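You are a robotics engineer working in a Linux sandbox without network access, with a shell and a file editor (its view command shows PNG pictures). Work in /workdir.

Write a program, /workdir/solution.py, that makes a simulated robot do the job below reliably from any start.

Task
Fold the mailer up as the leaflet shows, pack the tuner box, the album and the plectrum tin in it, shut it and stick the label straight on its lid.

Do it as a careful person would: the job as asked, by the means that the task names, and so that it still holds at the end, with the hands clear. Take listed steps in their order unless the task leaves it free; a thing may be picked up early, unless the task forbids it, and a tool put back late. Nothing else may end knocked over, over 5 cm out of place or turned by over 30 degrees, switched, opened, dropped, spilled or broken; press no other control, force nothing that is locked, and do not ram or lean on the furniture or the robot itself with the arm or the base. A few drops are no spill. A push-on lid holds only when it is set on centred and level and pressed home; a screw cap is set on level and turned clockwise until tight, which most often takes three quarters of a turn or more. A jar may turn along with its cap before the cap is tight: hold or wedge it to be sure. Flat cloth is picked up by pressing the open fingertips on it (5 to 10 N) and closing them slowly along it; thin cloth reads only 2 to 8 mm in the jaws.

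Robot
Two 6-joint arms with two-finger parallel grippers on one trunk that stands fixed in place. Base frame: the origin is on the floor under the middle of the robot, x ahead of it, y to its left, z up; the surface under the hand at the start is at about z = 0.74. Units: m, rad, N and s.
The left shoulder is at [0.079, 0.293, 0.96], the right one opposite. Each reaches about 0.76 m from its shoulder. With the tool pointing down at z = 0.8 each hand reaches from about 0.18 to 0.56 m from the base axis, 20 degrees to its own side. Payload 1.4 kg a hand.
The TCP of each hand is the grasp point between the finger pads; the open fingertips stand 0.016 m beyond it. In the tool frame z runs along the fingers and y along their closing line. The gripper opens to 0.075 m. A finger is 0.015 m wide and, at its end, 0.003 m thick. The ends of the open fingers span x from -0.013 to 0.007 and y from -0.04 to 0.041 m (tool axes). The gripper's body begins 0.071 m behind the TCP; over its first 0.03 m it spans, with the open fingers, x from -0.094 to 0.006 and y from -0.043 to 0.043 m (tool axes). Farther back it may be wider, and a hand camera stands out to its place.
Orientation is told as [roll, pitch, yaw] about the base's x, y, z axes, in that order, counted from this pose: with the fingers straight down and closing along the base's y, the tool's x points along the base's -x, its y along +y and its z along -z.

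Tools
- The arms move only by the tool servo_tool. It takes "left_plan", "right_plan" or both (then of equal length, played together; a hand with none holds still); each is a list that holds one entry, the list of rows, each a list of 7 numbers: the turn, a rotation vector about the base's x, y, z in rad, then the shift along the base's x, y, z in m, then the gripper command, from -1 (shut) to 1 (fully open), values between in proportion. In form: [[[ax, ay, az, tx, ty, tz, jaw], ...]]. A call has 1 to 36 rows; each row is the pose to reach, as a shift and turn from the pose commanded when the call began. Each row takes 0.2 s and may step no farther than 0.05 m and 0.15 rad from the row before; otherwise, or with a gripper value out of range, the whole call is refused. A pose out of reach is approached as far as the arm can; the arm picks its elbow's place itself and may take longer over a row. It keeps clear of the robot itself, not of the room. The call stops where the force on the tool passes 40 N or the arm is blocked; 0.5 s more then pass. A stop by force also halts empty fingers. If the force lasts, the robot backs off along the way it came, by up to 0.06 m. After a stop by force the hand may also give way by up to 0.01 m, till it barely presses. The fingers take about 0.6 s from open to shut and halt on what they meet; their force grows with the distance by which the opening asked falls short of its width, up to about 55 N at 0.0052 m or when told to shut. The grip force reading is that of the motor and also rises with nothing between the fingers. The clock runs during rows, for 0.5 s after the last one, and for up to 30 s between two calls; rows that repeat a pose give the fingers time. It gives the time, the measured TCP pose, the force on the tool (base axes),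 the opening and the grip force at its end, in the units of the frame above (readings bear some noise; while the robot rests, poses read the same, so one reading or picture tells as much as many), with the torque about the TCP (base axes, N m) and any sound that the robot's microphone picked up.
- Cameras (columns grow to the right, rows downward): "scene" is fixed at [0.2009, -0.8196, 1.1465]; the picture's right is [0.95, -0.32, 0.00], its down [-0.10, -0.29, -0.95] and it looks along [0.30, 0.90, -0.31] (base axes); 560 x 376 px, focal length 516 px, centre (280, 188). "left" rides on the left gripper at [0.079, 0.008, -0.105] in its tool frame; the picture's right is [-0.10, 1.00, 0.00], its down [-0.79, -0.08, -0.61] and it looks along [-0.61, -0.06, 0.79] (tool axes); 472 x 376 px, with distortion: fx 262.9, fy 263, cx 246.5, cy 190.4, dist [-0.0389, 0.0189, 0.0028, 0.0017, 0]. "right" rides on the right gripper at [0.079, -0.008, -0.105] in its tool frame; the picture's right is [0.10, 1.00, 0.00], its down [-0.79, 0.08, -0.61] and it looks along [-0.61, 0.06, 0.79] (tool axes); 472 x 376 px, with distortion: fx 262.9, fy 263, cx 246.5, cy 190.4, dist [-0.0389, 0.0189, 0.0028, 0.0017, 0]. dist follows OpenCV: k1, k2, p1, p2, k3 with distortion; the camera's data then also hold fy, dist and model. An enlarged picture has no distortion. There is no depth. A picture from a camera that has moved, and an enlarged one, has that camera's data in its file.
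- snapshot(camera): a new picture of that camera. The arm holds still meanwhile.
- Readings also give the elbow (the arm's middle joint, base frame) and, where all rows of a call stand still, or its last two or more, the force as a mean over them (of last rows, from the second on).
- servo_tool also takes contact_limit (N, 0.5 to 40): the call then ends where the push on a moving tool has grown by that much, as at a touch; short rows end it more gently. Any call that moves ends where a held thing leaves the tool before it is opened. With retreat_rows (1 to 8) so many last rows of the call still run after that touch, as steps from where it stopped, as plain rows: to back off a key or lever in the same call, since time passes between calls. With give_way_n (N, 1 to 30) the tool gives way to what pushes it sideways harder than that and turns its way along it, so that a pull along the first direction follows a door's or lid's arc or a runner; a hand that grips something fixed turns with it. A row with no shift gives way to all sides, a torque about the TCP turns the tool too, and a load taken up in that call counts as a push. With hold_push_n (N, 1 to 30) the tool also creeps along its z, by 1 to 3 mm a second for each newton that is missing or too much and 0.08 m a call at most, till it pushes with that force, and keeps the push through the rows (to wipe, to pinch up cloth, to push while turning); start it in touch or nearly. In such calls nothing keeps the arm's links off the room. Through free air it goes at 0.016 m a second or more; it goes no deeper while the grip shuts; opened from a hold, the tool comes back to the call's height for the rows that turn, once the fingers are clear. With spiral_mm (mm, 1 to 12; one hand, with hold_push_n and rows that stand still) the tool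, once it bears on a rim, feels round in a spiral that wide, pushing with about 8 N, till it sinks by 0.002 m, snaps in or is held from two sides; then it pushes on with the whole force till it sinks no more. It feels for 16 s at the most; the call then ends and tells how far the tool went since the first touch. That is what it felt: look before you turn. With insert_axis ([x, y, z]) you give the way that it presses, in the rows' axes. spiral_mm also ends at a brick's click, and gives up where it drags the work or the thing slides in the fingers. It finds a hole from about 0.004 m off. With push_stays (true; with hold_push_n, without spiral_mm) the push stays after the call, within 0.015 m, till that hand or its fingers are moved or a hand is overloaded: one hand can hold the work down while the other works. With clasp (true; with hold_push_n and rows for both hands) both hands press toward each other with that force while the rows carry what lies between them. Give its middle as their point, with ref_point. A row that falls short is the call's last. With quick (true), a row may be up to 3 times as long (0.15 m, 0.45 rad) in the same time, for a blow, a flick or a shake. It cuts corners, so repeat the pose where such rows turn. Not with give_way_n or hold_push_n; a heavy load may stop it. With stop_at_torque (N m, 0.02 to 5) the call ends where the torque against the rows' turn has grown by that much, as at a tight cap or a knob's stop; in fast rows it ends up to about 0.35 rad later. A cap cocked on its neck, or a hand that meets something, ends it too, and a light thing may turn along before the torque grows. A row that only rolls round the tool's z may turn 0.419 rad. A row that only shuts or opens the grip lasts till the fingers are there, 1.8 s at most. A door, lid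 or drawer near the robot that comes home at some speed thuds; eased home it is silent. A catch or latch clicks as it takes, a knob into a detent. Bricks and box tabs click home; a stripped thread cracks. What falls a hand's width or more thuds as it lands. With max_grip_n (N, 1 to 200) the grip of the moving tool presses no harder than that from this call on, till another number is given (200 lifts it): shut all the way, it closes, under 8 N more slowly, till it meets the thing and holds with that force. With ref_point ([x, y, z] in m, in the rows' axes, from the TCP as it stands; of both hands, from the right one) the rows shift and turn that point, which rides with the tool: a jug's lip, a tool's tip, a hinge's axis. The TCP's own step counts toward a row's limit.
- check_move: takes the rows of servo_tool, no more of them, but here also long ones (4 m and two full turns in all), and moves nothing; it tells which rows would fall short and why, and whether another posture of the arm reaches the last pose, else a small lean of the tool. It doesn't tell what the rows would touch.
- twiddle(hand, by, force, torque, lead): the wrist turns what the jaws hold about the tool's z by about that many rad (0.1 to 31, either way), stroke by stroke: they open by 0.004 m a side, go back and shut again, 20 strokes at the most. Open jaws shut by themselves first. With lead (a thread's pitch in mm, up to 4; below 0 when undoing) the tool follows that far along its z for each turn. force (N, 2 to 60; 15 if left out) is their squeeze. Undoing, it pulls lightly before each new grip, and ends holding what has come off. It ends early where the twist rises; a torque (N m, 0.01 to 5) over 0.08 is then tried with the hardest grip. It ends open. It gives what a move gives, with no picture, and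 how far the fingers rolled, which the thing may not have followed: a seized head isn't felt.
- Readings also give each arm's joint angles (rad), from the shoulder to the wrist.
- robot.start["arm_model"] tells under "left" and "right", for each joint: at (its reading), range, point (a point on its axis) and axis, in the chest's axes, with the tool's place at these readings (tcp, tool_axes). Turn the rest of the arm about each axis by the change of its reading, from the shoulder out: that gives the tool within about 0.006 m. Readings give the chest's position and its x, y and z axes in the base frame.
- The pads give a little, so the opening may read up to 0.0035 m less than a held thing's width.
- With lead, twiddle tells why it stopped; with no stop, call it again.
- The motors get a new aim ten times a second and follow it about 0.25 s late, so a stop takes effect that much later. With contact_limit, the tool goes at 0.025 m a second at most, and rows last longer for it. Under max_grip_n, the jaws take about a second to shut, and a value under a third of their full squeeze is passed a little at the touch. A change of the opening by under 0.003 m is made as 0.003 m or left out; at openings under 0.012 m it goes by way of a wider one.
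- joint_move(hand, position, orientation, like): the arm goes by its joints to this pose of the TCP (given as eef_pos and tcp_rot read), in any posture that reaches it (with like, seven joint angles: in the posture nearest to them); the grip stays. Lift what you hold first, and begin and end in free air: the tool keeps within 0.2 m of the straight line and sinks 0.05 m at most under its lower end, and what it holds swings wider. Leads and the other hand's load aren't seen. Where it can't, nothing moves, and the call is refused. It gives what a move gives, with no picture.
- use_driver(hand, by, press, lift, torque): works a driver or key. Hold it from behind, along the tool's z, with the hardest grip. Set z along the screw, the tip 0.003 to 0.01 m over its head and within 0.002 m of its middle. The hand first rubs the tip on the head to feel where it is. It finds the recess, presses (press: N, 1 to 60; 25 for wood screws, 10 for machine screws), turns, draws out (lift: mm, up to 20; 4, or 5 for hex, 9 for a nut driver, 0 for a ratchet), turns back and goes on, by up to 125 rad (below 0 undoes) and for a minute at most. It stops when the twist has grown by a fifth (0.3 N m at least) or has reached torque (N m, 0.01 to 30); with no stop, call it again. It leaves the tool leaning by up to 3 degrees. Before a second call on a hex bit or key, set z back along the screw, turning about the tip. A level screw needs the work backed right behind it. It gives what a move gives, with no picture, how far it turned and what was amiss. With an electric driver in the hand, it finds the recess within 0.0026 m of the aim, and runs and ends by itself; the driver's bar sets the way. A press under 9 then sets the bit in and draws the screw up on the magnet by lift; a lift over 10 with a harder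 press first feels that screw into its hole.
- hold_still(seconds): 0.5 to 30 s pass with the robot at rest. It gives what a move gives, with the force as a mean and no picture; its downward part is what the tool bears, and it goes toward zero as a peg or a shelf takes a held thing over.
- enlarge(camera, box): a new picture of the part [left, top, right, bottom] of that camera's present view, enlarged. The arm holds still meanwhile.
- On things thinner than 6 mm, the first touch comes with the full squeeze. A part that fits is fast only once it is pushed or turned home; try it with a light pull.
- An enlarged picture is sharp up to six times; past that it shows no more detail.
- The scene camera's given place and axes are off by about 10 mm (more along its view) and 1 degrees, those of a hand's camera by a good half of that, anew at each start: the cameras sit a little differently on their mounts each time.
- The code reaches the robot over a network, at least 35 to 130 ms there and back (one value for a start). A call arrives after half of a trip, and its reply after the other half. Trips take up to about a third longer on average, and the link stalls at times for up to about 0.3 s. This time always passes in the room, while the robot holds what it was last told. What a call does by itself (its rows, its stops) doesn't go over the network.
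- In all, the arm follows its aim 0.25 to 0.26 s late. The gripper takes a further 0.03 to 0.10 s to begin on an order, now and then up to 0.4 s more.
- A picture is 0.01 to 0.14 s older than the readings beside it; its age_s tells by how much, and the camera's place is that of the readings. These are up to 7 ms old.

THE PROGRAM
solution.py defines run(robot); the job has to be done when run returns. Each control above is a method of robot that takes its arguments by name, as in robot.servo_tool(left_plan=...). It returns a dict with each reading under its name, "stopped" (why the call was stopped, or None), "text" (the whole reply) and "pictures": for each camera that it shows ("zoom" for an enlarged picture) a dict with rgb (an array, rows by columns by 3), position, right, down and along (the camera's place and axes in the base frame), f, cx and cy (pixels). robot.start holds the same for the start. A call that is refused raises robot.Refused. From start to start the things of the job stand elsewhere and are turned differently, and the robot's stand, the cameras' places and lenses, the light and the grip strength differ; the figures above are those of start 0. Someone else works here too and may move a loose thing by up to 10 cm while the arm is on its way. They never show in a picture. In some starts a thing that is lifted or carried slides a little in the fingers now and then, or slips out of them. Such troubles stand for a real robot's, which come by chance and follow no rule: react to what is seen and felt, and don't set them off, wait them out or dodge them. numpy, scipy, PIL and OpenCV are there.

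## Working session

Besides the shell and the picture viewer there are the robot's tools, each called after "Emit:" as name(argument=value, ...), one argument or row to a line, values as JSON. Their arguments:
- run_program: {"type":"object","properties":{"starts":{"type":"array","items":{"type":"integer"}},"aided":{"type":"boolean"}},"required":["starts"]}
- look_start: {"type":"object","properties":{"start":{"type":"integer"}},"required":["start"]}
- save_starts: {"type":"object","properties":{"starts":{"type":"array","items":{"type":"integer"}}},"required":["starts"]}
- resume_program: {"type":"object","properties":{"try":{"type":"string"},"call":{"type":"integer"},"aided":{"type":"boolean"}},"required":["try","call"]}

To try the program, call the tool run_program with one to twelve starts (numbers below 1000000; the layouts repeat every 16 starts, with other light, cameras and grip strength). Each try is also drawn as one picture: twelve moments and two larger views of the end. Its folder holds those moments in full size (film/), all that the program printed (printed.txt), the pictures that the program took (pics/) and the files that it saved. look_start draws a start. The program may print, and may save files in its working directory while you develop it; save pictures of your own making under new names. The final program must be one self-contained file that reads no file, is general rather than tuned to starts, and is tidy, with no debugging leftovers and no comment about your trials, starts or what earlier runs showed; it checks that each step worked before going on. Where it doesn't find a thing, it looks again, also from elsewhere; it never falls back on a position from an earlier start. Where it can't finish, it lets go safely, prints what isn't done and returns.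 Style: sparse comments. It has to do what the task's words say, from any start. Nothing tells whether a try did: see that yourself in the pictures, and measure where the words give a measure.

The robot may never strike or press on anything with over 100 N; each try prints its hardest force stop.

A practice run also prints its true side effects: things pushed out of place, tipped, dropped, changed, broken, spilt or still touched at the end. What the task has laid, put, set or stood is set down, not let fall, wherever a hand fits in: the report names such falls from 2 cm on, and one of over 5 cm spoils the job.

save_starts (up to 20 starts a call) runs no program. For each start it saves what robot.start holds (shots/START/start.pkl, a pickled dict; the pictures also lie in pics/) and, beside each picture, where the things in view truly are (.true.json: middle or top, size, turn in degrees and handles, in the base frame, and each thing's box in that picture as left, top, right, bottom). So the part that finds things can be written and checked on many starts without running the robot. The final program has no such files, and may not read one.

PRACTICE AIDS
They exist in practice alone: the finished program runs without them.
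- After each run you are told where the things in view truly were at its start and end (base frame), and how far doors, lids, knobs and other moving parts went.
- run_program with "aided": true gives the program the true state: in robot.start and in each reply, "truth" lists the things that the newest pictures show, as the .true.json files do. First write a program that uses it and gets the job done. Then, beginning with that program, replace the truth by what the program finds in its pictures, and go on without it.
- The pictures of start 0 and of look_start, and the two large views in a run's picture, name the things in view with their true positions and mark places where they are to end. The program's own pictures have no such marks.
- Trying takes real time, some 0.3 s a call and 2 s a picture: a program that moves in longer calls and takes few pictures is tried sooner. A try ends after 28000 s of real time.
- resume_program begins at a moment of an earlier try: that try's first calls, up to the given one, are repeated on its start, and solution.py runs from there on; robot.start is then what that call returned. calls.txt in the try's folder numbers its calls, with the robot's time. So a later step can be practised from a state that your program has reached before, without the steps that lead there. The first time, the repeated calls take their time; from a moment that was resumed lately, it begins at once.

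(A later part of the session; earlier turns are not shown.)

```bash
cd /workdir && python3 rep.py 083 130
```

```text
##### 083_start17
[1] item album 0.33442274 0.28
[5] plan front_ear_plan r 0 [ 90 88 88 0 2 19 28 54 98 124]
[9] sight 416 r 0.39 [ -7.6 -21.9 -0.9]
[9] FAILED: a side wall didn't click home
[9] look 462 3 share 0.61 moved [-1. 9.] 3.4 err [-0.2 2.4] 0.1 outer_r 1/None(0.8) top_r 1/None(0.4) inner_r -3/None(0.9) fear_r 87/7
[9] look 477 3 share 0.38 moved [ 12. -29.] -3.7 err [ 2.5 -11.8] -2.6 fear_r 87/75.8(0.2)
[9] sight 477 r 0.33 [ -5.1 -26.1 0. ]
[9] FAILED: the mailer has moved
[9] look 488 3 share 0.68 moved [-4. 11.] 3.1 err [0.1 2.2] 0.6 outer_r 2/None(0.8) top_r -2/0.3(0.3) inner_r -2/0.2(0.9) fear_r 87/75
[9] look 499 3 share 0.67 moved [3. 6.] -0.2 err [-0.1 1.7] 0.4 fear_r 87/75.9(0.2)
[9] look 505 3 share 0.69 moved [ 0. -1.] -0.3 err [-0.1 1. ] 0.1 front 90/None(0.8) fear_r 87/75.9(0.2)
[9] sight 516 r 0.4 [ -4.4 -18.1 -0.6]
[9] FAILED: a side wall didn't click home
[9] sight 573 r 0.36 [ -3.9 -16.4 -0.4]
[9] FAILED: a side wall didn't click home
##### 083_start20
[2] item plectrum tin 0.21518601 0.4
[3] FAILED: the front wall stays flat
[3] !! call 279 stopped: stopped in row 2 (left hand): force at 40 N (the readings are from after the stop); the commanded pose is now
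[8] FAILED: a side wall didn't click home
[8] look 555 3 share 0.68 moved [11. -6.] 0.0 err [ 2.2 -2. ] 0.6 outer_l 88/89.7(0.8) top_l 91/75.6(0.8) inner_l 95/103.5(0.7) fear_l
[8] look 572 3 share 0.65 moved [-2. 2.] 0.0 err [ 0.6 -2.4] 0.1 front 91/None(0.7) top_l 91/75.3(0.8) inner_l 95/103.8(0.7) fear_l 83
[8] look 586 3 share 0.62 moved [-4. -8.] 1.2 err [ 1. -1.5] 0.5 back 90/91.2(0.4) lid 1/0.8(0.2) top_l 92/74.5(0.6) inner_l 95/104.6(
[8] look 600 3 share 0.50 moved [16. 15.] 0.8 err [-0.5 0.7] 1.7 top_l 92/74.4(0.8) inner_l 95/104.8(0.4) fear_l 83/89.6(0.4)
[8] sight 600 l 0.5 [15.7 14.1 0. ]
[8] !! call 602 stopped: stopped in row 15 (left hand): force at 40 N (the readings are from after the stop); the commanded pose is no
[8] !! call 603 stopped: stopped in row 2 (left hand): force at 43 N (the readings are from after the stop); the commanded pose is now
[8] !! call 604 stopped: stopped in row 2 (left hand): force at 43 N (the readings are from after the stop); the commanded pose is now
[8] !! call 605 stopped: stopped in row 10 (left hand): force at 50 N (the readings are from after the stop); the commanded pose is no
[8] !! call 607 stopped: stopped in row 2 (left hand): force at 41 N (the readings are from after the stop); the commanded pose is now
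[8] !! call 609 stopped: stopped in row 2 (left hand): force at 42 N (the readings are from after the stop); the commanded pose is now
[8] !! call 612 stopped: stopped in row 20 (left hand): force at 40 N (the readings are from after the stop); the commanded pose is no
[8] !! call 614 stopped: stopped in row 4 (left hand): force at 45 N (the readings are from after the stop); the commanded pose is now
[8] !! call 616 stopped: stopped in row 4 (left hand): force at 49 N (the readings are from after the stop); the commanded pose is now
[8] look 627 3 share 0.66 moved [ 8. -4.] -2.8 err [ 0.9 -1.6] -0.1 outer_l 90/89.6(0.7) top_l 80/94.1(0.8) inner_l 100/85.3(0.2)
[9] look 642 3 share 0.61 moved [ 0. -0.] -1.0 err [ 0.7 -5.1] -0.4 inner_l 100/85.3(0.1)
[9] look 648 3 share 0.70 moved [2. 3.] -0.1 err [ 2.6 -2.3] -0.5 front 90/None(0.7) top_l 80/94.0(0.7) inner_l 100/85.3(0.2)
[9] look 667 3 share 0.30 moved [ -2. -32.] -1.7 err [ -6.2 -11.6] -0.4 top_l 80/93.9(0.0) inner_l 100/85.4(0.0)
[9] sight 667 r 0.3 [-11.9 -30. 0. ]
[9] FAILED: a side wall didn't click home
[9] look 713 3 share 0.63 moved [ 2. 12.] 2.6 err [ 3.8 -1.9] 0.2 top_l 80/93.5(0.7) inner_l 100/85.8(0.2) outer_r 1/0.5(0.4) top_r 1/
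[9] look 730 3 share 0.39 moved [ -1. -26.] -1.6 err [ -4.6 -10.1] -0.9 top_l 80/93.4(0.0) inner_l 100/86.0(0.0)
[9] sight 730 r 0.39 [ -9.2 -24.6 0. ]
[9] FAILED: a side wall didn't click home
[9] look 776 3 share 0.59 moved [ 6. 11.] 2.2 err [ 3.9 -2.6] 0.3 top_l 80/93.3(0.7) inner_l 100/86.1(0.2) outer_r 2/0.7(0.4) top_r -1
[9] look 787 3 share 0.62 moved [5. 3.] -0.3 err [ 1.8 -0.6] 0.2 top_l 80/93.2(0.0) inner_l 99/86.1(0.1) fear_r 79/85.2(0.3)
[9] look 793 3 share 0.66 moved [ 1. -1.] -0.3 err [ 2.8 -1.7] -0.1 front 90/None(0.7) top_l 80/93.2(0.7) inner_l 99/86.1(0.2) fear_r 
[9] look 809 3 share 0.39 moved [ -2. -29.] -1.0 err [ -6.4 -11.7] -0.7 top_l 80/93.1(0.0) inner_l 99/86.2(0.0) fear_r 80/85.2(0.0)
[9] sight 809 r 0.39 [ -9. -28.4 0. ]
[9] FAILED: a side wall didn't click home
[9] look 855 3 share 0.62 moved [ 5. 12.] 2.5 err [ 3.9 -2.4] -0.2 top_l 80/92.7(0.7) inner_l 99/86.7(0.2) outer_r 2/0.5(0.5) top_r -1
[9] sight 865 r 0.36 [ -2.8 -22.2 -0.1]
[9] FAILED: a side wall didn't click home
##### 083_start22
[4] look 271 2 share 0.72 moved [ 4. -3.] -2.1 err [-1.2 0.9] 0.6 back 7/6.8(0.4) wing_l 24/8.9(0.2)
[4] !! call 274 the right forearm leant on something, up to 4 N
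[8] sight 381 l 0.59 [-1.9 22.9 -3.6]
[8] !! call 394 stopped: stopped in row 2 (left hand): the held thing left the tool
[8] !! call 401 left hand out of reach, : row 4 (row 4: the arm would meet the robot's body; short by 0.006 m and 0.017 rad)
[8] !! call 408 left hand out of reach, : row 5 (row 5: the arm would meet the robot's body; short by 0.01 m and 0.035 rad)
[8] !! call 415 left hand out of reach, : row 4 (row 4: the arm would meet the robot's body; short by 0.009 m and 0.035 rad)
[8] FAILED: a side wall didn't click home
[8] look 429 3 share 0.75 moved [ 1. -7.] -0.8 err [-0.8 1.7] 0.5 outer_l 88/89.7(0.8) top_l 88/76.5(0.8) inner_l 99/102.7(0.9) fear_l
[8] look 446 3 share 0.74 moved [1. 1.] -0.0 err [-1.1 1.5] 0.6 front 91/None(0.9) top_l 88/76.7(0.8) fear_l 85/89.6(0.5)
[8] look 459 3 share 0.77 moved [-3. -6.] -0.1 err [-0.9 1.1] 0.5 back 91/91.5(0.4) lid 1/0.9(0.3) top_l 88/77.4(0.8) fear_l 85/89.6(0
[8] look 476 3 share 0.47 moved [13. 27.] 1.3 err [1.1 1.5] 2.0 top_l 88/77.5(0.6) fear_l 85/89.6(0.3) bear_l 84/89.6(0.3)
[8] sight 476 l 0.42 [12.8 25.6 0. ]
[8] !! call 478 stopped: stopped in row 15 (left hand): force at 43 N (the readings are from after the stop); the commanded pose is no
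[8] !! call 479 stopped: stopped in row 2 (left hand): force at 48 N (the readings are from after the stop); the commanded pose is now
[8] !! call 480 stopped: stopped in row 2 (left hand): force at 45 N (the readings are from after the stop); the commanded pose is now
[8] look 495 3 share 0.77 moved [-1. 3.] -1.1 err [-1.9 2.4] -0.1 outer_l 90/89.6(0.6) top_l 80/92.8(0.8) inner_l 100/86.5(0.0)
[9] look 506 3 share 0.68 moved [-3. 6.] 0.2 err [-0. -0.1] 0.1 inner_l 100/86.6(0.0)
[9] look 512 3 share 0.77 moved [0. 1.] 0.2 err [0.2 1.3] 0.3 front 90/None(0.9) top_l 80/92.8(0.8) inner_l 100/86.6(0.0)
[9] sight 523 r 0.47 [ -5.3 -22.6 1.3]
[9] FAILED: a side wall didn't click home
[9] look 569 3 share 0.69 moved [-7. 6.] 3.6 err [ 1. -0.5] -0.2 top_l 80/92.5(0.8) inner_l 100/86.9(0.0) outer_r -1/None(0.8) top_r 3
[9] look 586 3 share 0.40 moved [ 5. -43.] -3.4 err [ 0.6 -21.1] -2.4 top_l 80/92.3(0.0) inner_l 100/87.0(0.0) fear_r 80/75.1(0.0) bea
[9] sight 586 r 0.38 [-10.3 -40.1 0. ]
[9] FAILED: the mailer has moved
[9] look 597 3 share 0.76 moved [-3. 19.] 2.9 err [0.7 1.5] 0.5 top_l 80/92.3(0.8) inner_l 100/87.1(0.0) outer_r 1/0.5(0.9) top_r 0/0.
[9] look 608 3 share 0.67 moved [2. 3.] -0.2 err [-1.6 0.6] 0.7 top_l 80/92.3(0.1) inner_l 100/87.1(0.0) bear_r 91/79.3(0.0)
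[9] look 614 3 share 0.76 moved [1. 0.] -0.3 err [0.4 0.9] 0.4 front 90/None(1.0) top_l 80/92.3(0.8) inner_l 99/87.1(0.0) bear_r 91/79
[9] sight 625 r 0.52 [ -4.2 -19.9 1.2]
[9] FAILED: a side wall didn't click home
[9] look 671 3 share 0.70 moved [-4. 7.] 2.9 err [ 0.8 -0.5] 0.1 top_l 80/91.9(0.8) inner_l 99/87.5(0.0) outer_r -1/None(0.7) top_r 3/
[9] sight 682 r 0.48 [ -5.3 -21.6 1. ]
[9] FAILED: a side wall didn't click home
##### 083_start23
[8] sight 380 l 0.79 [ 3.3 16. -5. ]
[9] sight 413 r 0.51 [ -4.4 -24.4 1. ]
[9] FAILED: a side wall didn't click home
[9] FAILED: a side wall didn't click home
[9] look 515 3 share 0.68 moved [-11. 3.] 5.3 err [1. 4.1] -0.0 outer_r 0/None(0.7) top_r 2/None(0.2) inner_r -1/1.0(0.9) bear_r 91/80
[9] look 526 3 share 0.70 moved [-2. 2.] -0.1 err [-0.2 2.7] 0.7 bear_r 91/80.0(0.1)
[9] look 548 3 share 0.41 moved [ 12. -29.] -3.0 err [ 1.7 -5.1] -1.5 outer_r 2/6.3(0.8) bear_r 91/80.0(0.0)
[9] sight 548 r 0.41 [ -3.7 -26.6 0. ]
[9] FAILED: the mailer has moved
[9] look 559 3 share 0.74 moved [-2. 7.] 2.6 err [1.3 3.2] 0.2 outer_r 1/0.6(0.6) top_r 0/0.8(0.3) inner_r 0/0.9(0.9) bear_r 91/80.0(0
[9] look 570 3 share 0.73 moved [0. 2.] -0.6 err [-0.2 2.2] 0.2 bear_r 91/80.0(0.1)
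[9] look 576 3 share 0.75 moved [1. 1.] -0.1 err [1.1 2.9] 0.1 front 90/None(0.9) bear_r 91/80.0(0.2)
[9] look 593 3 share 0.46 moved [ 13. -34.] -3.5 err [ 2.2 -14. ] -2.7 bear_r 91/80.0(0.0)
[9] sight 593 r 0.46 [ -5.7 -31.9 0. ]
[9] FAILED: the mailer has moved
[9] STOPPED at 9 lock the right side the mailer has moved
##### 083_start24
[1] item tuner box 0.63145006 0.42
[4] !! call 237 stopped: stopped in row 7 (left hand): force at 40 N (the readings are from after the stop); the commanded pose is now
[4] !! call 239 stopped: stopped in row 3 (left hand): force at 40 N (the readings are from after the stop); the commanded pose is now
[8] sight 361 l 0.6 [ 0.9 19.5 -2.5]
[9] look 413 3 share 0.50 moved [ 3. -35.] -1.0 err [ -2.1 -14.3] -0.6
[9] sight 413 r 0.5 [ -3.9 -34.4 0. ]
[9] FAILED: the mailer has moved
[9] sight 435 r 0.59 [ -2.6 -25.4 0.5]
[9] FAILED: a side wall didn't click home
[9] FAILED: a side wall didn't click home
[9] look 554 3 share 0.78 moved [ -6. -26.] 3.1 err [1.8 2.4] 0.6 outer_r 0/None(0.8) top_r 1/None(0.4) inner_r 1/1.0(0.9) fear_r 81/6
[9] sight 565 r 0.46 [ -4.8 -21.6 2.2]
[9] FAILED: a side wall didn't click home
##### 083_start25
[1] item album 0.3802816 0.22
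[8] sight 369 l 0.59 [ 1.8 19.5 -1.5]
[8] !! call 381 stopped: stopped in row 3 (left hand): the held thing left the tool
[8] FAILED: a side wall didn't click home
[8] look 417 3 share 0.72 moved [ -4. -12.] -0.4 err [-0.9 0.1] -0.2 outer_l 19/None(0.8) top_l 0/61.6(0.2) inner_l 68/4.1(0.9)
[8] look 432 3 share 0.72 moved [-4. -3.] -0.2 err [-0.8 0.4] -0.1 back 88/88.7(0.6) lid 1/1.3(0.3) top_l 0/61.5(0.2) inner_l 68/4.0(0
[8] look 448 3 share 0.36 moved [ 7. 35.] 0.3 err [-1.4 13.9] -0.6 top_l -2/61.4(0.8) inner_l 67/4.0(0.2) outer_r 5/0.1(0.3)
[8] sight 448 l 0.36 [ 5.6 34.7 0. ]
[8] FAILED: the mailer has moved
[8] look 459 3 share 0.67 moved [ 1. -15.] 0.6 err [-1.3 -0.7] 0.0 outer_l 17/15.3(0.5) top_l 7/61.3(0.3) inner_l 61/4.0(0.9)
[8] look 476 3 share 0.68 moved [-0. 1.] -0.3 err [-1.6 0.5] 0.5 front 89/None(0.8) top_l 7/61.2(0.3) inner_l 61/4.0(0.9)
[8] look 491 3 share 0.69 moved [-3. -4.] -0.4 err [ 0.1 -1.5] -0.9 back 88/88.2(0.6) lid 1/1.2(0.3) top_l 7/61.2(0.3) inner_l 61/4.0(
[8] sight 501 l 0.5 [-2. 19.3 -1.8]
[8] FAILED: a side wall didn't click home
[8] look 547 3 share 0.67 moved [ 5. -6.] -1.4 err [-0.7 -0.9] 0.4 outer_l 18/None(0.7) top_l -2/61.4(0.2) inner_l 73/3.9(0.9)
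[8] look 562 3 share 0.70 moved [-1. -8.] 0.2 err [-0.5 -1. ] -0.4 back 88/88.6(0.5) lid 1/1.3(0.3) top_l -2/61.3(0.4) inner_l 73/3.8(
[8] FAILED: a side wall didn't click home
##### 083_start26
[5] plan front_ear_plan r 0 [175 173 174 0 1 12 13 10 0 0]
[5] plan front_ear_plan r 0 [175 173 174 0 1 12 15 33 67 88]
[7] !! call 240 stopped: stopped in row 7 (right hand): force at 40 N (the readings are from after the stop); the commanded pose is no
[8] sight 277 l 0.67 [ 5.4 20. -0.5]
[9] sight 327 r 0.53 [ -8.6 -22.7 -0.1]
[9] FAILED: a side wall didn't click home
[9] look 373 3 share 0.74 moved [-3. 9.] 3.3 err [0.5 0.2] 0.1 outer_r -1/None(0.9) top_r 5/None(0.3) inner_r -1/0.2(0.9) fear_r 89/73
[9] sight 384 r 0.46 [ 1.9 -17.5 1.2]
[9] FAILED: a side wall didn't click home
[9] look 430 3 share 0.69 moved [-9. 10.] 3.5 err [2.2 0.8] -0.2 outer_r 0/None(0.7) top_r 1/None(0.3) inner_r 1/0.4(0.9) fear_r 88/75
[9] look 441 3 share 0.71 moved [ 2. -0.] -1.7 err [ 1.4 -0.2] 0.4 fear_r 88/75.8(0.6) bear_r 90/83.8(0.3)
[9] look 447 3 share 0.76 moved [ 1. -0.] -0.3 err [ 2.2 -0.8] 0.1 front 90/None(0.9) fear_r 88/75.8(0.4) bear_r 89/83.8(0.5)
[9] FAILED: a side wall didn't click home
[9] look 504 3 share 0.76 moved [ -4. -20.] 2.6 err [1.7 0.2] -0.4 outer_r -1/None(0.9) top_r 2/None(0.5) inner_r 2/0.3(0.9) fear_r 88
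[9] look 515 3 share 0.72 moved [2. 1.] -2.5 err [1.6 2. ] -0.3 fear_r 88/67.2(0.3)
[9] look 521 3 share 0.76 moved [ 1. -2.] 0.1 err [2.1 0. ] -0.2 front 90/None(0.8) fear_r 88/67.2(0.3)
[9] sight 532 r 0.57 [ -2.5 -20.7 -0.3]
[9] FAILED: a side wall didn't click home
##### 083_start29
[2] item tuner box 0.69481987 0.62
[2] !! call 65 stopped: stopped in row 2 (left hand): force at 40 N (the readings are from after the stop); the commanded pose is now 
[3] !! call 222 stopped: stopped in row 3 (left hand): force at 40 N (the readings are from after the stop); the commanded pose is now
[4] plan back_plan l 0 [ 0 0 0 0 2 2 0 2 3 1 2 10 0 1 16 57 104 3]
[4] !! call 333 stopped: stopped in row 9 (left hand): force at 40 N (the readings are from after the stop); the commanded pose is now
[4] !! call 348 the right forearm leant on something, up to 5 N
[8] sight 487 l 0.54 [ 2. 18.6 -0.8]
[9] sight 519 r 0.61 [ -9.1 -28.1 0.5]
[9] FAILED: a side wall didn't click home
[9] sight 576 r 0.54 [ -7.1 -22.2 1.6]
[9] FAILED: a side wall didn't click home
[9] look 622 3 share 0.69 moved [-6. 12.] 3.4 err [2.4 3.8] -0.4 outer_r 2/None(0.7) top_r -1/None(0.4) inner_r -4/None(0.9) fear_r 81
[9] !! call 642 right hand out of reach, : row 5 (row 5: the arm would meet the robot's body; short by 0.018 m and 0.052 rad)
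[9] !! call 649 right hand out of reach, : row 4 (row 4: the arm would meet the robot's body; short by 0.004 m and 0.017 rad)
[9] !! call 656 right hand out of reach, : row 5 (row 5: the arm would meet the robot's body; short by 0.008 m and 0.035 rad)
[9] !! call 663 right hand out of reach, : row 4 (row 4: the arm would meet the robot's body; short by 0.003 m and 0.017 rad)
[9] FAILED: a side wall didn't click home
[9] look 677 3 share 0.69 moved [ 2. 10.] 2.5 err [2.6 1.9] -0.3 outer_r 1/None(0.7) top_r 5/None(0.4) inner_r -1/None(0.9) fear_r 81/
[9] look 688 3 share 0.70 moved [5. 6.] -0.3 err [2.5 3.7] -0.1 fear_r 81/86.2(0.4) bear_r 91/76.6(0.2)
[9] sight 705 r 0.54 [ -7.5 -16.8 1.4]
[9] FAILED: a side wall didn't click home
```

```bash
cd /workdir && cat srcs && wc -l src/*.py && cat src/folds.py
```

```text
src/base.py src/motion.py src/vision.py src/fit.py src/plan.py src/things.py src/world.py src/hands.py src/folds.py src/table.py src/label.py src/job.py src/main.py src/dev.py
    91 src/base.py
   195 src/dev.py
   115 src/fit.py
   268 src/folds.py
   141 src/hands.py
   379 src/job.py
   119 src/label.py
    13 src/main.py
   241 src/motion.py
   201 src/plan.py
   213 src/table.py
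   185 src/things.py
   300 src/vision.py
   172 src/world.py
  2633 total


NAME = {1: "l", -1: "r"}
STEADY = 12.0  # N with which the mailer is held down by its front wall


def radians(**angles):
    return {n: a * D for n, a in angles.items()}


class Folds(Hands):
    """How the hands go about each fold."""

    def prise_plan(self, arm, panel, edge, out, roll=44, lean=(0.1, 0), other=None):
        o, choices = self.way(*out), []
        pivot = app(self.frame(panel), [*edge, 0]) - 0.0705 * o
        pivot[2] = TABLE + THICK
        other = self.occupied(self.other(arm)) if other is None else other
        for s in (-1, 1):
            def aim(a, up=0.0):
                leans = [(Y * s, o * np.cos(a * D) + Z * np.sin(a * D), 30), (Z, self.way(*lean, -1), 3)]
                return Aim(pivot + up * Z, [0, -s * 0.0375, 0], leans, 0.075, -(0 if up else HOLD) * Z, self.things(), other, touch=not up)
            choices.append([aim(-2.3, 0.03), aim(-2.3), aim(roll / 2), aim(roll)])
        return self.plan(arm, choices, 4)

    def take_edge(self, plan):
        """Stands one finger beyond a flat flap's crease and squeezes the other on its edge."""
        arm, far, offset = plan.arm, plan.aims[0].on, 0.0
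        inward = unit(plan.poses[1][:3, :3] @ far * [1, 1, 0])
        for _ in range(4):
            self.land(arm, shift(self.approach(plan)[1], offset * inward))
            arm.lever = 0.4 * far
            self.move({arm: [Way(push=-HOLD * Z), Way(push=2.5 * inward - HOLD * Z)]})
            self.move({arm: Way(opening=0.0)}, hold=3, max_grip_n=10)
            if arm.width > 0.063:
                arm.rest()
                return
            offset += 0.003 if arm.width > 0.052 else -0.003
            self.leave_edge(arm)
        raise Failed("a flap's edge was not caught")

    def roll_edge(self, plan):
        """Rolls the hand about the standing finger, which lifts the edge."""
        arm, poses = plan.arm, plan.poses
        on = unit(plan.aims[0].on) * arm.width / 2
        pivot, arm.lever = app(arm.goal, on), 1.2 * on
        turns = [blend(poses[k], poses[k + 1], t)[:3, :3] for k in (1, 2) for t in (0.5, 1)]
        return [Way(pose(R, pivot - R @ on)) for R in turns]

    def leave_edge(self, arm):
        self.move({arm: Way(opening=0.075, push=NO_PUSH)}, max_grip_n=200)
        arm.lever = np.zeros(3)
        arm.rest()
        self.move({arm: Way(shift(arm.goal, 0.03 * Z))})

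    def hook(self, panel, edge, out, s, opening, keys, lean=(0.1, 0), other=NOTHING):
        """Aims for a finger that takes a raised flap by its edge and swings it up; shut fingers use their outside.

        A key is (hinge angles, how far the tip is past the edge, force along the flap, force across it, undercut)."""
        o, lean, aims = self.way(*out), self.way(*lean, -1), []
        for angles, depth, along, across, undercut in keys:
            T = self.frame(panel, **angles)
            by_tip = (o * np.cos(undercut * D) - Z * np.sin(undercut * D)) @ T[:3, :3] @ [*out, 0] < 0
            at, up = app(T, [*(np.array(edge) - depth * by_tip * np.array(out)), 0]), depth * (not by_tip)
            on = [0, s * (opening / 2 if opening else -0.003 - 0.19 * up), -up]
            tilt = (undercut + (0 if opening else 11)) * D
            leans = [(Y * s, o * np.cos(tilt) - Z * np.sin(tilt), ramp(T[2, 2], [0.3, 0.9], [8, 20])), (Z, lean, 4)]
            if not aims:
                aims = [Aim(at + 0.009 * o + up * Z, on, leans, opening, things=self.things(), other=other, touch=not up) for up in (0.035, 0)]
            aims.append(Aim(at, on, leans, opening, T[:3, :3] @ [*(-along * np.array(out)), across], self.things([panel], **angles), other))
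        return aims

    def pinch(self, panel, place, along, s, angles, opening=0.0, back=0.0, push=NO_PUSH, on=0, skip=(), firm=25, other=NOTHING, dip=0.0):
        """The aim for fingers astride a flap, pointing along it or dipping under it."""
        T = self.frame(panel, **angles)
        z = T[:3, :3] @ unit([*along, 0])
        z, normal = z * np.cos(dip) - T[:3, 2] * np.sin(dip), T[:3, 2] * np.cos(dip) + z * np.sin(dip)
        at = app(T, [*place, MID * (1 - abs(on)) - 0.02 * np.sin(dip)]) - back * z
        return Aim(at, [0, -on * s * opening / 2, 0], [(Y * s, normal, 25), (Z, z, firm)], opening, push, self.things([panel, *skip], **angles), other)

    def front_plan(self, arm, now, other=NOTHING):
        """Hooks the front wall up, takes it between the fingers and bends it over."""
        choices, v = [], 0.05 * arm.side
        for s in (-1, 1):
            keys = [(radians(front=a), ramp(a, [now, max(32, now + 5)], [min(0.0625 * np.sin(now * D), 0.02) + 0.001, 0.011]), ramp(a, [25, 60], [6.5, 1]),
                     ramp(a, [now, max(20, now + 5)], [0.5, 4.5]), 16)
                    for a in np.maximum((now, now + 5, now / 2 + 18, 36, 48, 60, 74), now)]
            aims = self.hook("front", (-0.129, v), (-1, 0), s, 0.04, keys, other=other)
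            grasp = ("front", (-0.1, v), (1, -0.62 * arm.side), -s)
            aims.append(self.pinch(*grasp, radians(front=78), 0.04, push=self.way(1, 0, 0.15) * 4, on=1))
            aims.append(self.pinch(*grasp, radians(front=78)))
            aims += [self.pinch(*grasp, radians(front=a), push=-8 * Z) for a in (92, 110, 125, 139, 152)]
            choices.append(aims)
        return self.plan(arm, choices, 5)

    def front_ear_plan(self, arm, other=NOTHING):
        """Takes a front ear by its edge and bends it round."""
        k, ear = arm.side, "fear_" + NAME[arm.side]
        grasp = (ear, (-0.099, k * 0.146), (1, 0), -k)
        now, front = self.degrees(ear), min(self.degrees("front"), 88)
        aims = [self.pinch(*grasp, {}, 0.035, back) for back in (0.05, 0.0)]
        aims += [self.pinch(*grasp, radians(**{ear: max(a, now)}, front=front), other=other) for a in (now, 20, 45, 70, 92, 112, 132, 152)]
        return self.plan(arm, [aims], 1)

    def slip_under(self, under, length):
        """The aims that bring a fingertip down on the table and along it to where `under` has it."""
        under.at[2] = TABLE
        back = -length * unit(under.leans[1][1] * [1, 1, 0])
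        return [Aim(under.at + back + up * Z, under.on, under.leans, under.opening, things=self.things(), touch=not up) for up in (0.035, 0)] + [under]

    def side_grip(self, panel, k, s, angles, place, slant, opening, force=(0, 0), dip=0, on=0):
        """The aim for fingers astride a flap of the back wall or lid; force is (along the back wall, across it)."""
        push = self.frame("back", **angles)[:3, :3] @ [-force[0], 0, force[1]]
        along = (np.sin(slant * D), -k * np.cos(slant * D))
        return self.pinch(panel, (place[0], k * place[1]), along, s, angles, opening, push=push, on=on, firm=6 if opening else 20, dip=dip * D)

    def back_plan(self, arm):
        """Slides a finger under a lid wing, swings lid and back wall up, takes the wing and bends them over."""
        k, wing, choices = arm.side, "wing_" + NAME[arm.side], []
        for s in (-1, 1):
            def aim(a, place, slant, dip=0, opening=0.024, force=(0, 2.5), bent=8, on=1):
                return self.side_grip(wing, k, s, radians(back=a, lid=min(a, 2), **{wing: bent}), place, slant, opening, force, dip, on)
            aims = self.slip_under(aim(0, (0.187, 0.107), 30, 36, 0.05, (0, 0), 0), 0.06)
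            aims += [aim(*key) for key in ((14, (0.187, 0.106), 30, 28, 0.045), (23, (0.185, 0.105), 28, 18, 0.035), (35, (0.182, 0.105), 20, 10, 0.03),
                                           (48, (0.18, 0.106), 5, 3), (65, (0.178, 0.109), -18), (85, (0.176, 0.113), -32), (105, (0.176, 0.116), -32))]
            aims += [aim(105, (0.176, 0.118), -32, 0, 0.0, (4, 2.2), bent, 0) for bent in (5, -24)]
            aims += [aim(a, (0.176, 0.118), -32, 0, 0.0, (ramp(a, [105, 145], [7, 5]), ramp(a, [120, 150], [2.2, 8])), 0, 0) for a in (105, 120, 132, 142, 151)]
            aims.append(aim(90, (0.176, 0.118), -32, 0, 0.0, (0, 0), 0, 0))
            choices.append(aims)
        return self.plan(arm, choices, 4)

    def back_ear_plan(self, arm, other=NOTHING):
        """Pushes a back ear round with the shut fingertips."""
        k, ear = arm.side, "bear_" + NAME[arm.side]
        now, aims = self.degrees(ear), []
        for a, away, up in ((now, 0.016, 0.03), (now, 0.016, 0), (now, 0, 0), *[(a, 0, 0) for a in range(19, 160, 14) if a > now + 8]):
            angles = radians(**{ear: a})
            T = self.frame(ear, **angles)
            n, out = T[:3, 2], k * T[:3, 1]
            lean = self.way(ramp(a, [15, 120], [0, 0.55]), -k * ramp(a, [40, 140], [0.85, 0.3]), -1)
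            camera = self.way(-1, -k * ramp(a, [15, 110], [0, 1.2]))
            aims.append(Aim(app(T, [0.1, k * 0.146, -0.005 - away]) + up * unit(Z + out), leans=[(Z, lean, 6), (X, unit(camera - lean * (camera @ lean)), 3)],
                            push=n * 1.2 * (not away), things=self.things(**angles), other=other, touch=not away, room=0.008 if away else 0.025))
        return self.plan(arm, [aims], 3)

    def upright_plan(self, arm):
        """Takes a lid wing and brings the back wall upright."""
        k, wing, choices = arm.side, "wing_" + NAME[arm.side], []
        now = self.degrees("back")
        for s, slant in ((-1, -30), (1, -30), (-1, -55), (1, -55)):
            def aim(a, opening, back=0.0, force=0):
                place = 0.195 - back * np.sin(slant * D), 0.124 + back * np.cos(slant * D)
                return self.side_grip(wing, k, s, radians(back=a), place, slant, opening, (force, 0))
            choices.append([aim(now, 0.045, 0.06), aim(now, 0.045), aim(now, 0), aim((now + 94) / 2, 0, force=4), aim(94, 0, force=5), aim(88, 0.06), aim(88, 0.06, 0.06)])
        return self.plan(arm, choices, 4)

    def steady_plan(self, arm, other=NOTHING):
        """Takes the front wall, stands it upright and holds the mailer down by it."""
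        choices = []
        for s in (-1, 1):
            for v, slant in ((0.04, 0.6), (0.055, 0.3)):
                def aim(angles, opening=0.0, back=0.0, **more):
                    return self.pinch("front", (-0.101, v * arm.side), (1, -slant * arm.side), s, angles, opening, back, firm=12, other=other, **more)
                choices.append([aim({}, 0.04, 0.06), aim({}, 0.04), aim({}), aim(radians(front=90), push=-STEADY * Z)])
        return self.plan(arm, choices, 4)

    def side_plan(self, arm, rolled):
        """Pushes a side wall up from below, rolls its inner half over and squeezes it home between the fingers."""
        k, n, choices = arm.side, NAME[arm.side], []
        outer, top, inner = "outer_" + n, "top_" + n, "inner_" + n
        o, lean = self.way(0, k), self.way(0.2, 0, -1)

        def shape(a, b):
            bent = ramp(b, [0, 26, 113, 135, 180], [0, 13, 100, 92, 90])
            return radians(**{outer: a, top: bent, inner: b - bent})
        for s in (-1, 1):
            def aim(at, tilt, things, opening=0.0, push=NO_PUSH, face=0.003, up=0.0, touch=True):
                leans = [(Y * s, o * np.cos(tilt * D) - Z * np.sin(tilt * D), 20), (Z, lean, 3)]
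                return Aim(at, [0, -s * (opening / 2 + face + 0.19 * up), -up], leans, opening, push, things, touch=touch)

            def rest(a, b):
                return self.things([outer, top, inner, "fear_" + n, "bear_" + n], **shape(a, b))
            aims = [aim(self.spot(-0.03, k * 0.262, 0.045), 42, self.things(), touch=False)]
            aims += [aim(self.spot(-0.03, k * v, 0.008), 42, rest(0, 0)) for v in (0.254, 0.225)]
            for a, tilt, up, opening in ((12, 42, 0.018, 0), (26, 42, 0.018, 0), (42, 40, 0.018, 0), (58, 34, 0, 0), (74, 28, 0, 0.012), (89, 24, 0, 0.026)):
                T = self.frame(inner, **shape(a, 12))
                at = app(T, [ramp(a, [20, 90], [-0.03, -0.01]), k * (0.241 if up else 0.223), 0])
                aims.append(aim(at, tilt, rest(a, 12), opening, 1.6 * T[:3, 2] - ramp(a, [12, 58], [2, 0]) * k * T[:3, 1], up=up))
            for b, r, tilt, spare, force in ((26, 41, 24, 0.016, 3), (38, 36, 25, 0.016, 3), (50, 31, 27, 0.016, 4), (63, 27, 30, 0.012, 5), (76, 24, 28, 0.006, 6),
                                             (90, 23, 23, 0.003, 7), (103, 23, 19, 0.002, 7), (115, 23, 16, 0.002, 7), (119, 33, 14, 0.001, 6), (124, 44, 11, 0, 4),
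                                             (137, 44, 7, -0.001, 3), (150, 45, 3, 0, 2), (160, 45, 0, 0, 0), (180, 44, 0, -0.01, 0), (180, 50, 0, -0.01, 18)):
                at = app(self.frame(inner, **shape(90, b)), [-0.008, k * (0.178 + r / 1000), 0])
                opening = max(((self.spot(0, k * 0.1095) - at) @ o + spare) / np.cos(tilt * D), 0)
                push = -force * unit(Z + ramp(b, [26, 90], [1.2, 0]) * o)
                aims.append(aim(at, tilt, rest(90, b), opening, push, ramp(b, [76, 105, 160, 180], [0.003, 0, 0, 0.005])))
            if rolled:
                aims = [aim(aims[-3].at + 0.07 * Z, 0, self.things(), aims[-3].opening, face=0)] + aims[-3:]
            choices.append(aims)
        return self.plan(arm, choices, 5)

    def tuck_plan(self, arm):
        """Takes the tuck flap from the side and rolls it over, with the lid leaning back."""
        k = arm.side
        grasp = ("tuck", (0.294, k * 0.068), (-0.24, -k * 0.97), -k)
        aims = [self.pinch(*grasp, {}, 0.04, back) for back in (0.06, 0.0)] + [self.pinch(*grasp, {})]
        aims += [self.pinch(*grasp, radians(tuck=a, lid=lid), firm=15) for a, lid in ((28, 0), (54, -3), (78, -8), (100, -13), (116, -18), (130, -24))]
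        return self.plan(arm, [aims + [self.pinch(*grasp, radians(tuck=66, lid=-4), 0.024, back, firm=15) for back in (0, 0.06)]], 2)

    def wing_plan(self, arm):
        """One finger pushes a lid wing round; the other passes behind the lid, and they crimp the crease."""
        k, wing, choices = arm.side, "wing_" + NAME[arm.side], []
        T = self.frame("lid")
        R = T[:3, :3]
        keys = [(0, 0.056, 0.19, -0.018, 0.05, 0), (0, 0.056, 0.141, -0.018, 0.05, 0)]
        for a in (0, 18, 36, 54, 72, 90, 108, 126):
            c, n = np.cos(a * D), np.sin(a * D)
            keys.append((a, 0.056, 0.1005 + 0.041 * c + 0.0015 * n, 0.041 * n - 0.0015 * c - 0.003 * (a < 90), ramp(a, [54, 72, 108, 126], [0.05, 0.062, 0.058, 0.044]), 3.5))
        keys += [(142, 0.06, 0.058, 0.029, 0.033, 2), (148, 0.064, 0.038, 0.029, 0.031, 0), (162, 0.064, 0.038, 0.019, 0.0205, 0), (95, 0.064, 0.15, 0.05, 0.07, 0)]
        for s in (-1, 1):
            aims = []
            for a, height, v, ahead, opening, force in keys:
                leans = [(Y * s, R[:, 2], 20), (Z, R @ [-0.57, -k * 0.82, 0], 8)]
                push = force * R @ [0, -k * np.sin(min(a, 100) * D), np.cos(min(a, 100) * D)]
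                things = self.things([wing] * bool(v < 0.145) + ["lid"] * (a > 100), **radians(**{wing: a}))
                aims.append(Aim(app(T, [0.1295 + height, k * v, MID + ahead]), [0, s * opening / 2, 0], leans, opening, push, things))
            choices.append(aims)
        return self.plan(arm, choices, 4)

    def cage_plan(self, arm, keys, other=NOTHING):
        """Fingers from above astride the tuck's crease, one on the tuck and one on the lid.

        A key is (lid and tuck angles, each tip's mm from the crease, opening in mm or 0 for both to touch, tilt, N down, N back)."""
        choices = []
        for s in (-1, 1):
            aims = []
            for lid, tuck, r, reach, opening, tilt, down, back in keys[:1] + keys:
                angles = radians(lid=lid, tuck=tuck)
                front = app(self.frame("tuck", **angles), [0.259 + r / 1000, 0, 0])
                rear = app(self.frame("lid", **angles), [0.259 - reach / 1000, 0, 0])
                across = self.way(np.cos(tilt * D), 0, np.sin(tilt * D)) if opening else unit(rear - front)
                width = opening / 1000 or np.linalg.norm(rear - front)
                at = (front + across * width / 2 if r else rear - across * width / 2) + 0.03 * Z * (not aims)
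                leans = [(Y * s, across, 25), (Z, unit(np.cross(self.way(0, 1), across) - 0.45 * self.way(0, arm.side)), 5)]
                push = self.way(1, 0) * back - down * Z
                aims.append(Aim(at, leans=leans, opening=width, push=push, things=self.things(["lid", "tuck"], **angles), other=other))
            choices.append(aims)
        return self.plan(arm, choices, 4)

    def crimp_plan(self, arm):
        """Presses the tuck down along the lid and squeezes their crease."""
        now = self.degrees("tuck")
        return self.cage_plan(arm, [(0, now, 24, 0, 40, 0, 0, 0), (2, max(now, 86), 24, 0, 38, 0, 3, 0), (3, 105, 27, 0, 36, 0, 4, 0), (2, 122, 30, 0, 32, 0, 4, 0),
                                    (0, 138, 31, 0, 26, 0, 2, 0), (0, 155, 32, 0, 18, 0, 0, 0), (0, 100, 38, 0, 52, 0, 0, 0), (0, 45, 48, 0, 52, 0, 0, 0)])

    def close_plan(self, arm, other=NOTHING):
        """Rides the tuck's crease down, squeezes the tuck in behind the front wall and presses the lid home."""
        now = self.degrees("tuck")
        return self.cage_plan(arm, [
            (0, now, 20, 0, 36, 0, 0, 0), (3, now + 3, 20, 0, 36, 0, 3, 0), (13, 90, 20, 0, 34, 0, 4.5, 0), (25, 90, 21, 0, 32, 0, 3.5, 0),
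            (38, 92, 26, 17, 0, 0, 3, 0), (47, 104, 34, 32, 0, 0, 3, 0.5), (54, 114, 41, 44, 0, 0, 3, 1), (61, 116, 42, 50, 0, 0, 3, 1.5),
            (69, 112, 32, 50, 0, 0, 3, 1.5), (76, 105, 20, 50, 0, 0, 3, 1.5), (78, 100, 0, 50, 70, 12, 3, 0.5), (85, 95, 0, 50, 70, 8, 4, 0.5), (92, 88, 0, 50, 70, 5, 8, 0)], other)

    def stop_plan(self, arm, other=NOTHING):
        """Stands the fingertips on the table and slides them up to the back wall."""
        leans = [(Z, self.way(-0.35, -0.65 * arm.side, -0.7), 3)]
        down, near = [Aim(self.spot(u, 0.01 * arm.side), leans=leans, push=-10 * Z, things=self.things(), other=other, room=0.008) for u in (0.082, 0.072)]
        above = Aim(down.at + self.way(0.3, 0, 1) * 0.035, leans=leans, things=self.things(), touch=False, room=0.01)
        return self.plan(arm, [[above, down, near]], 8)
```

```bash
cd /workdir && cat tr.sh; cat mk.sh; ls runs | tail -30; ls runs/083_start17 | head -50
```

```text
#!/bin/bash
# tr.sh run from to hand keys : compact trace
python3 - "$@" <<'E'
import sys,re,glob
r,a,b,h=sys.argv[1:5]; keys=sys.argv[5].split(',') if len(sys.argv)>5 else []
f=glob.glob('/workdir/runs/%s/trace.txt'%r)[0]
for l in open(f):
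    n,s=l.split()[:2]
    if int(a)<=int(n)<=int(b) and s in h:
        d=eval(l[l.index('{'):].replace('np.float64','')); t=re.sub(r'(cmd|q) \[[^]]*\] ?','',l[:l.index('{')]); t=re.sub(r'\s+',' ',t).replace('[ ','[').replace('. ',' ').replace('.]',']')
        print(t,' '.join('%s=%s'%(k,d[k]) for k in keys if k in d))
E
#!/bin/bash
# mk.sh exp.py [runs/NNN_startS/name.state]
cd /workdir; cat $(cat srcs) $1 > solution.py
if [ -n "$2" ]; then python3 -c "
import base64,zlib,pickle,sys
d=open('$2','rb').read(); print('STATE=',repr(base64.b64encode(zlib.compress(d)).decode())); print('resume at call',pickle.loads(d)['n'],file=sys.stderr)" >> solution.py; fi
python3 -m py_compile /workdir/solution.py
070_start3
071_start3
072_start3
073_start3
074_start3
075_start3
076_start1
076_start11
076_start13
076_start5
077_start0
077_start12
077_start2
077_start3
078_start11
078_start12
078_start3
078_start5
079_start3
080_start3
081_start3
082_start11
083_start17
083_start20
083_start22
083_start23
083_start24
083_start25
083_start26
083_start29
calls.txt
film
film.png
log.txt
pics
printed.txt
s01.state
s02.state
s03.state
s04.state
s05.state
s06.state
s07.state
s08.state
s09.state
shot0003.pkl
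shot0006.pkl
shot0009.pkl
shot0011.pkl
shot0013.pkl
shot0015.pkl
shot0017.pkl
shot0020.pkl
shot0022.pkl
shot0024.pkl
shot0026.pkl
shot0028.pkl
shot0030.pkl
shot0033.pkl
shot0036.pkl
shot0038.pkl
shot0041.pkl
shot0044.pkl
shot0045.pkl
shot0047.pkl
shot0048.pkl
shot0052.pkl
shot0072.pkl
shot0076.pkl
shot0096.pkl
shot0117.pkl
shot0118.pkl
shot0119.pkl
shot0140.pkl
shot0141.pkl
shot0142.pkl
shot0146.pkl
shot0170.pkl
shot0171.pkl
shot0172.pkl
```

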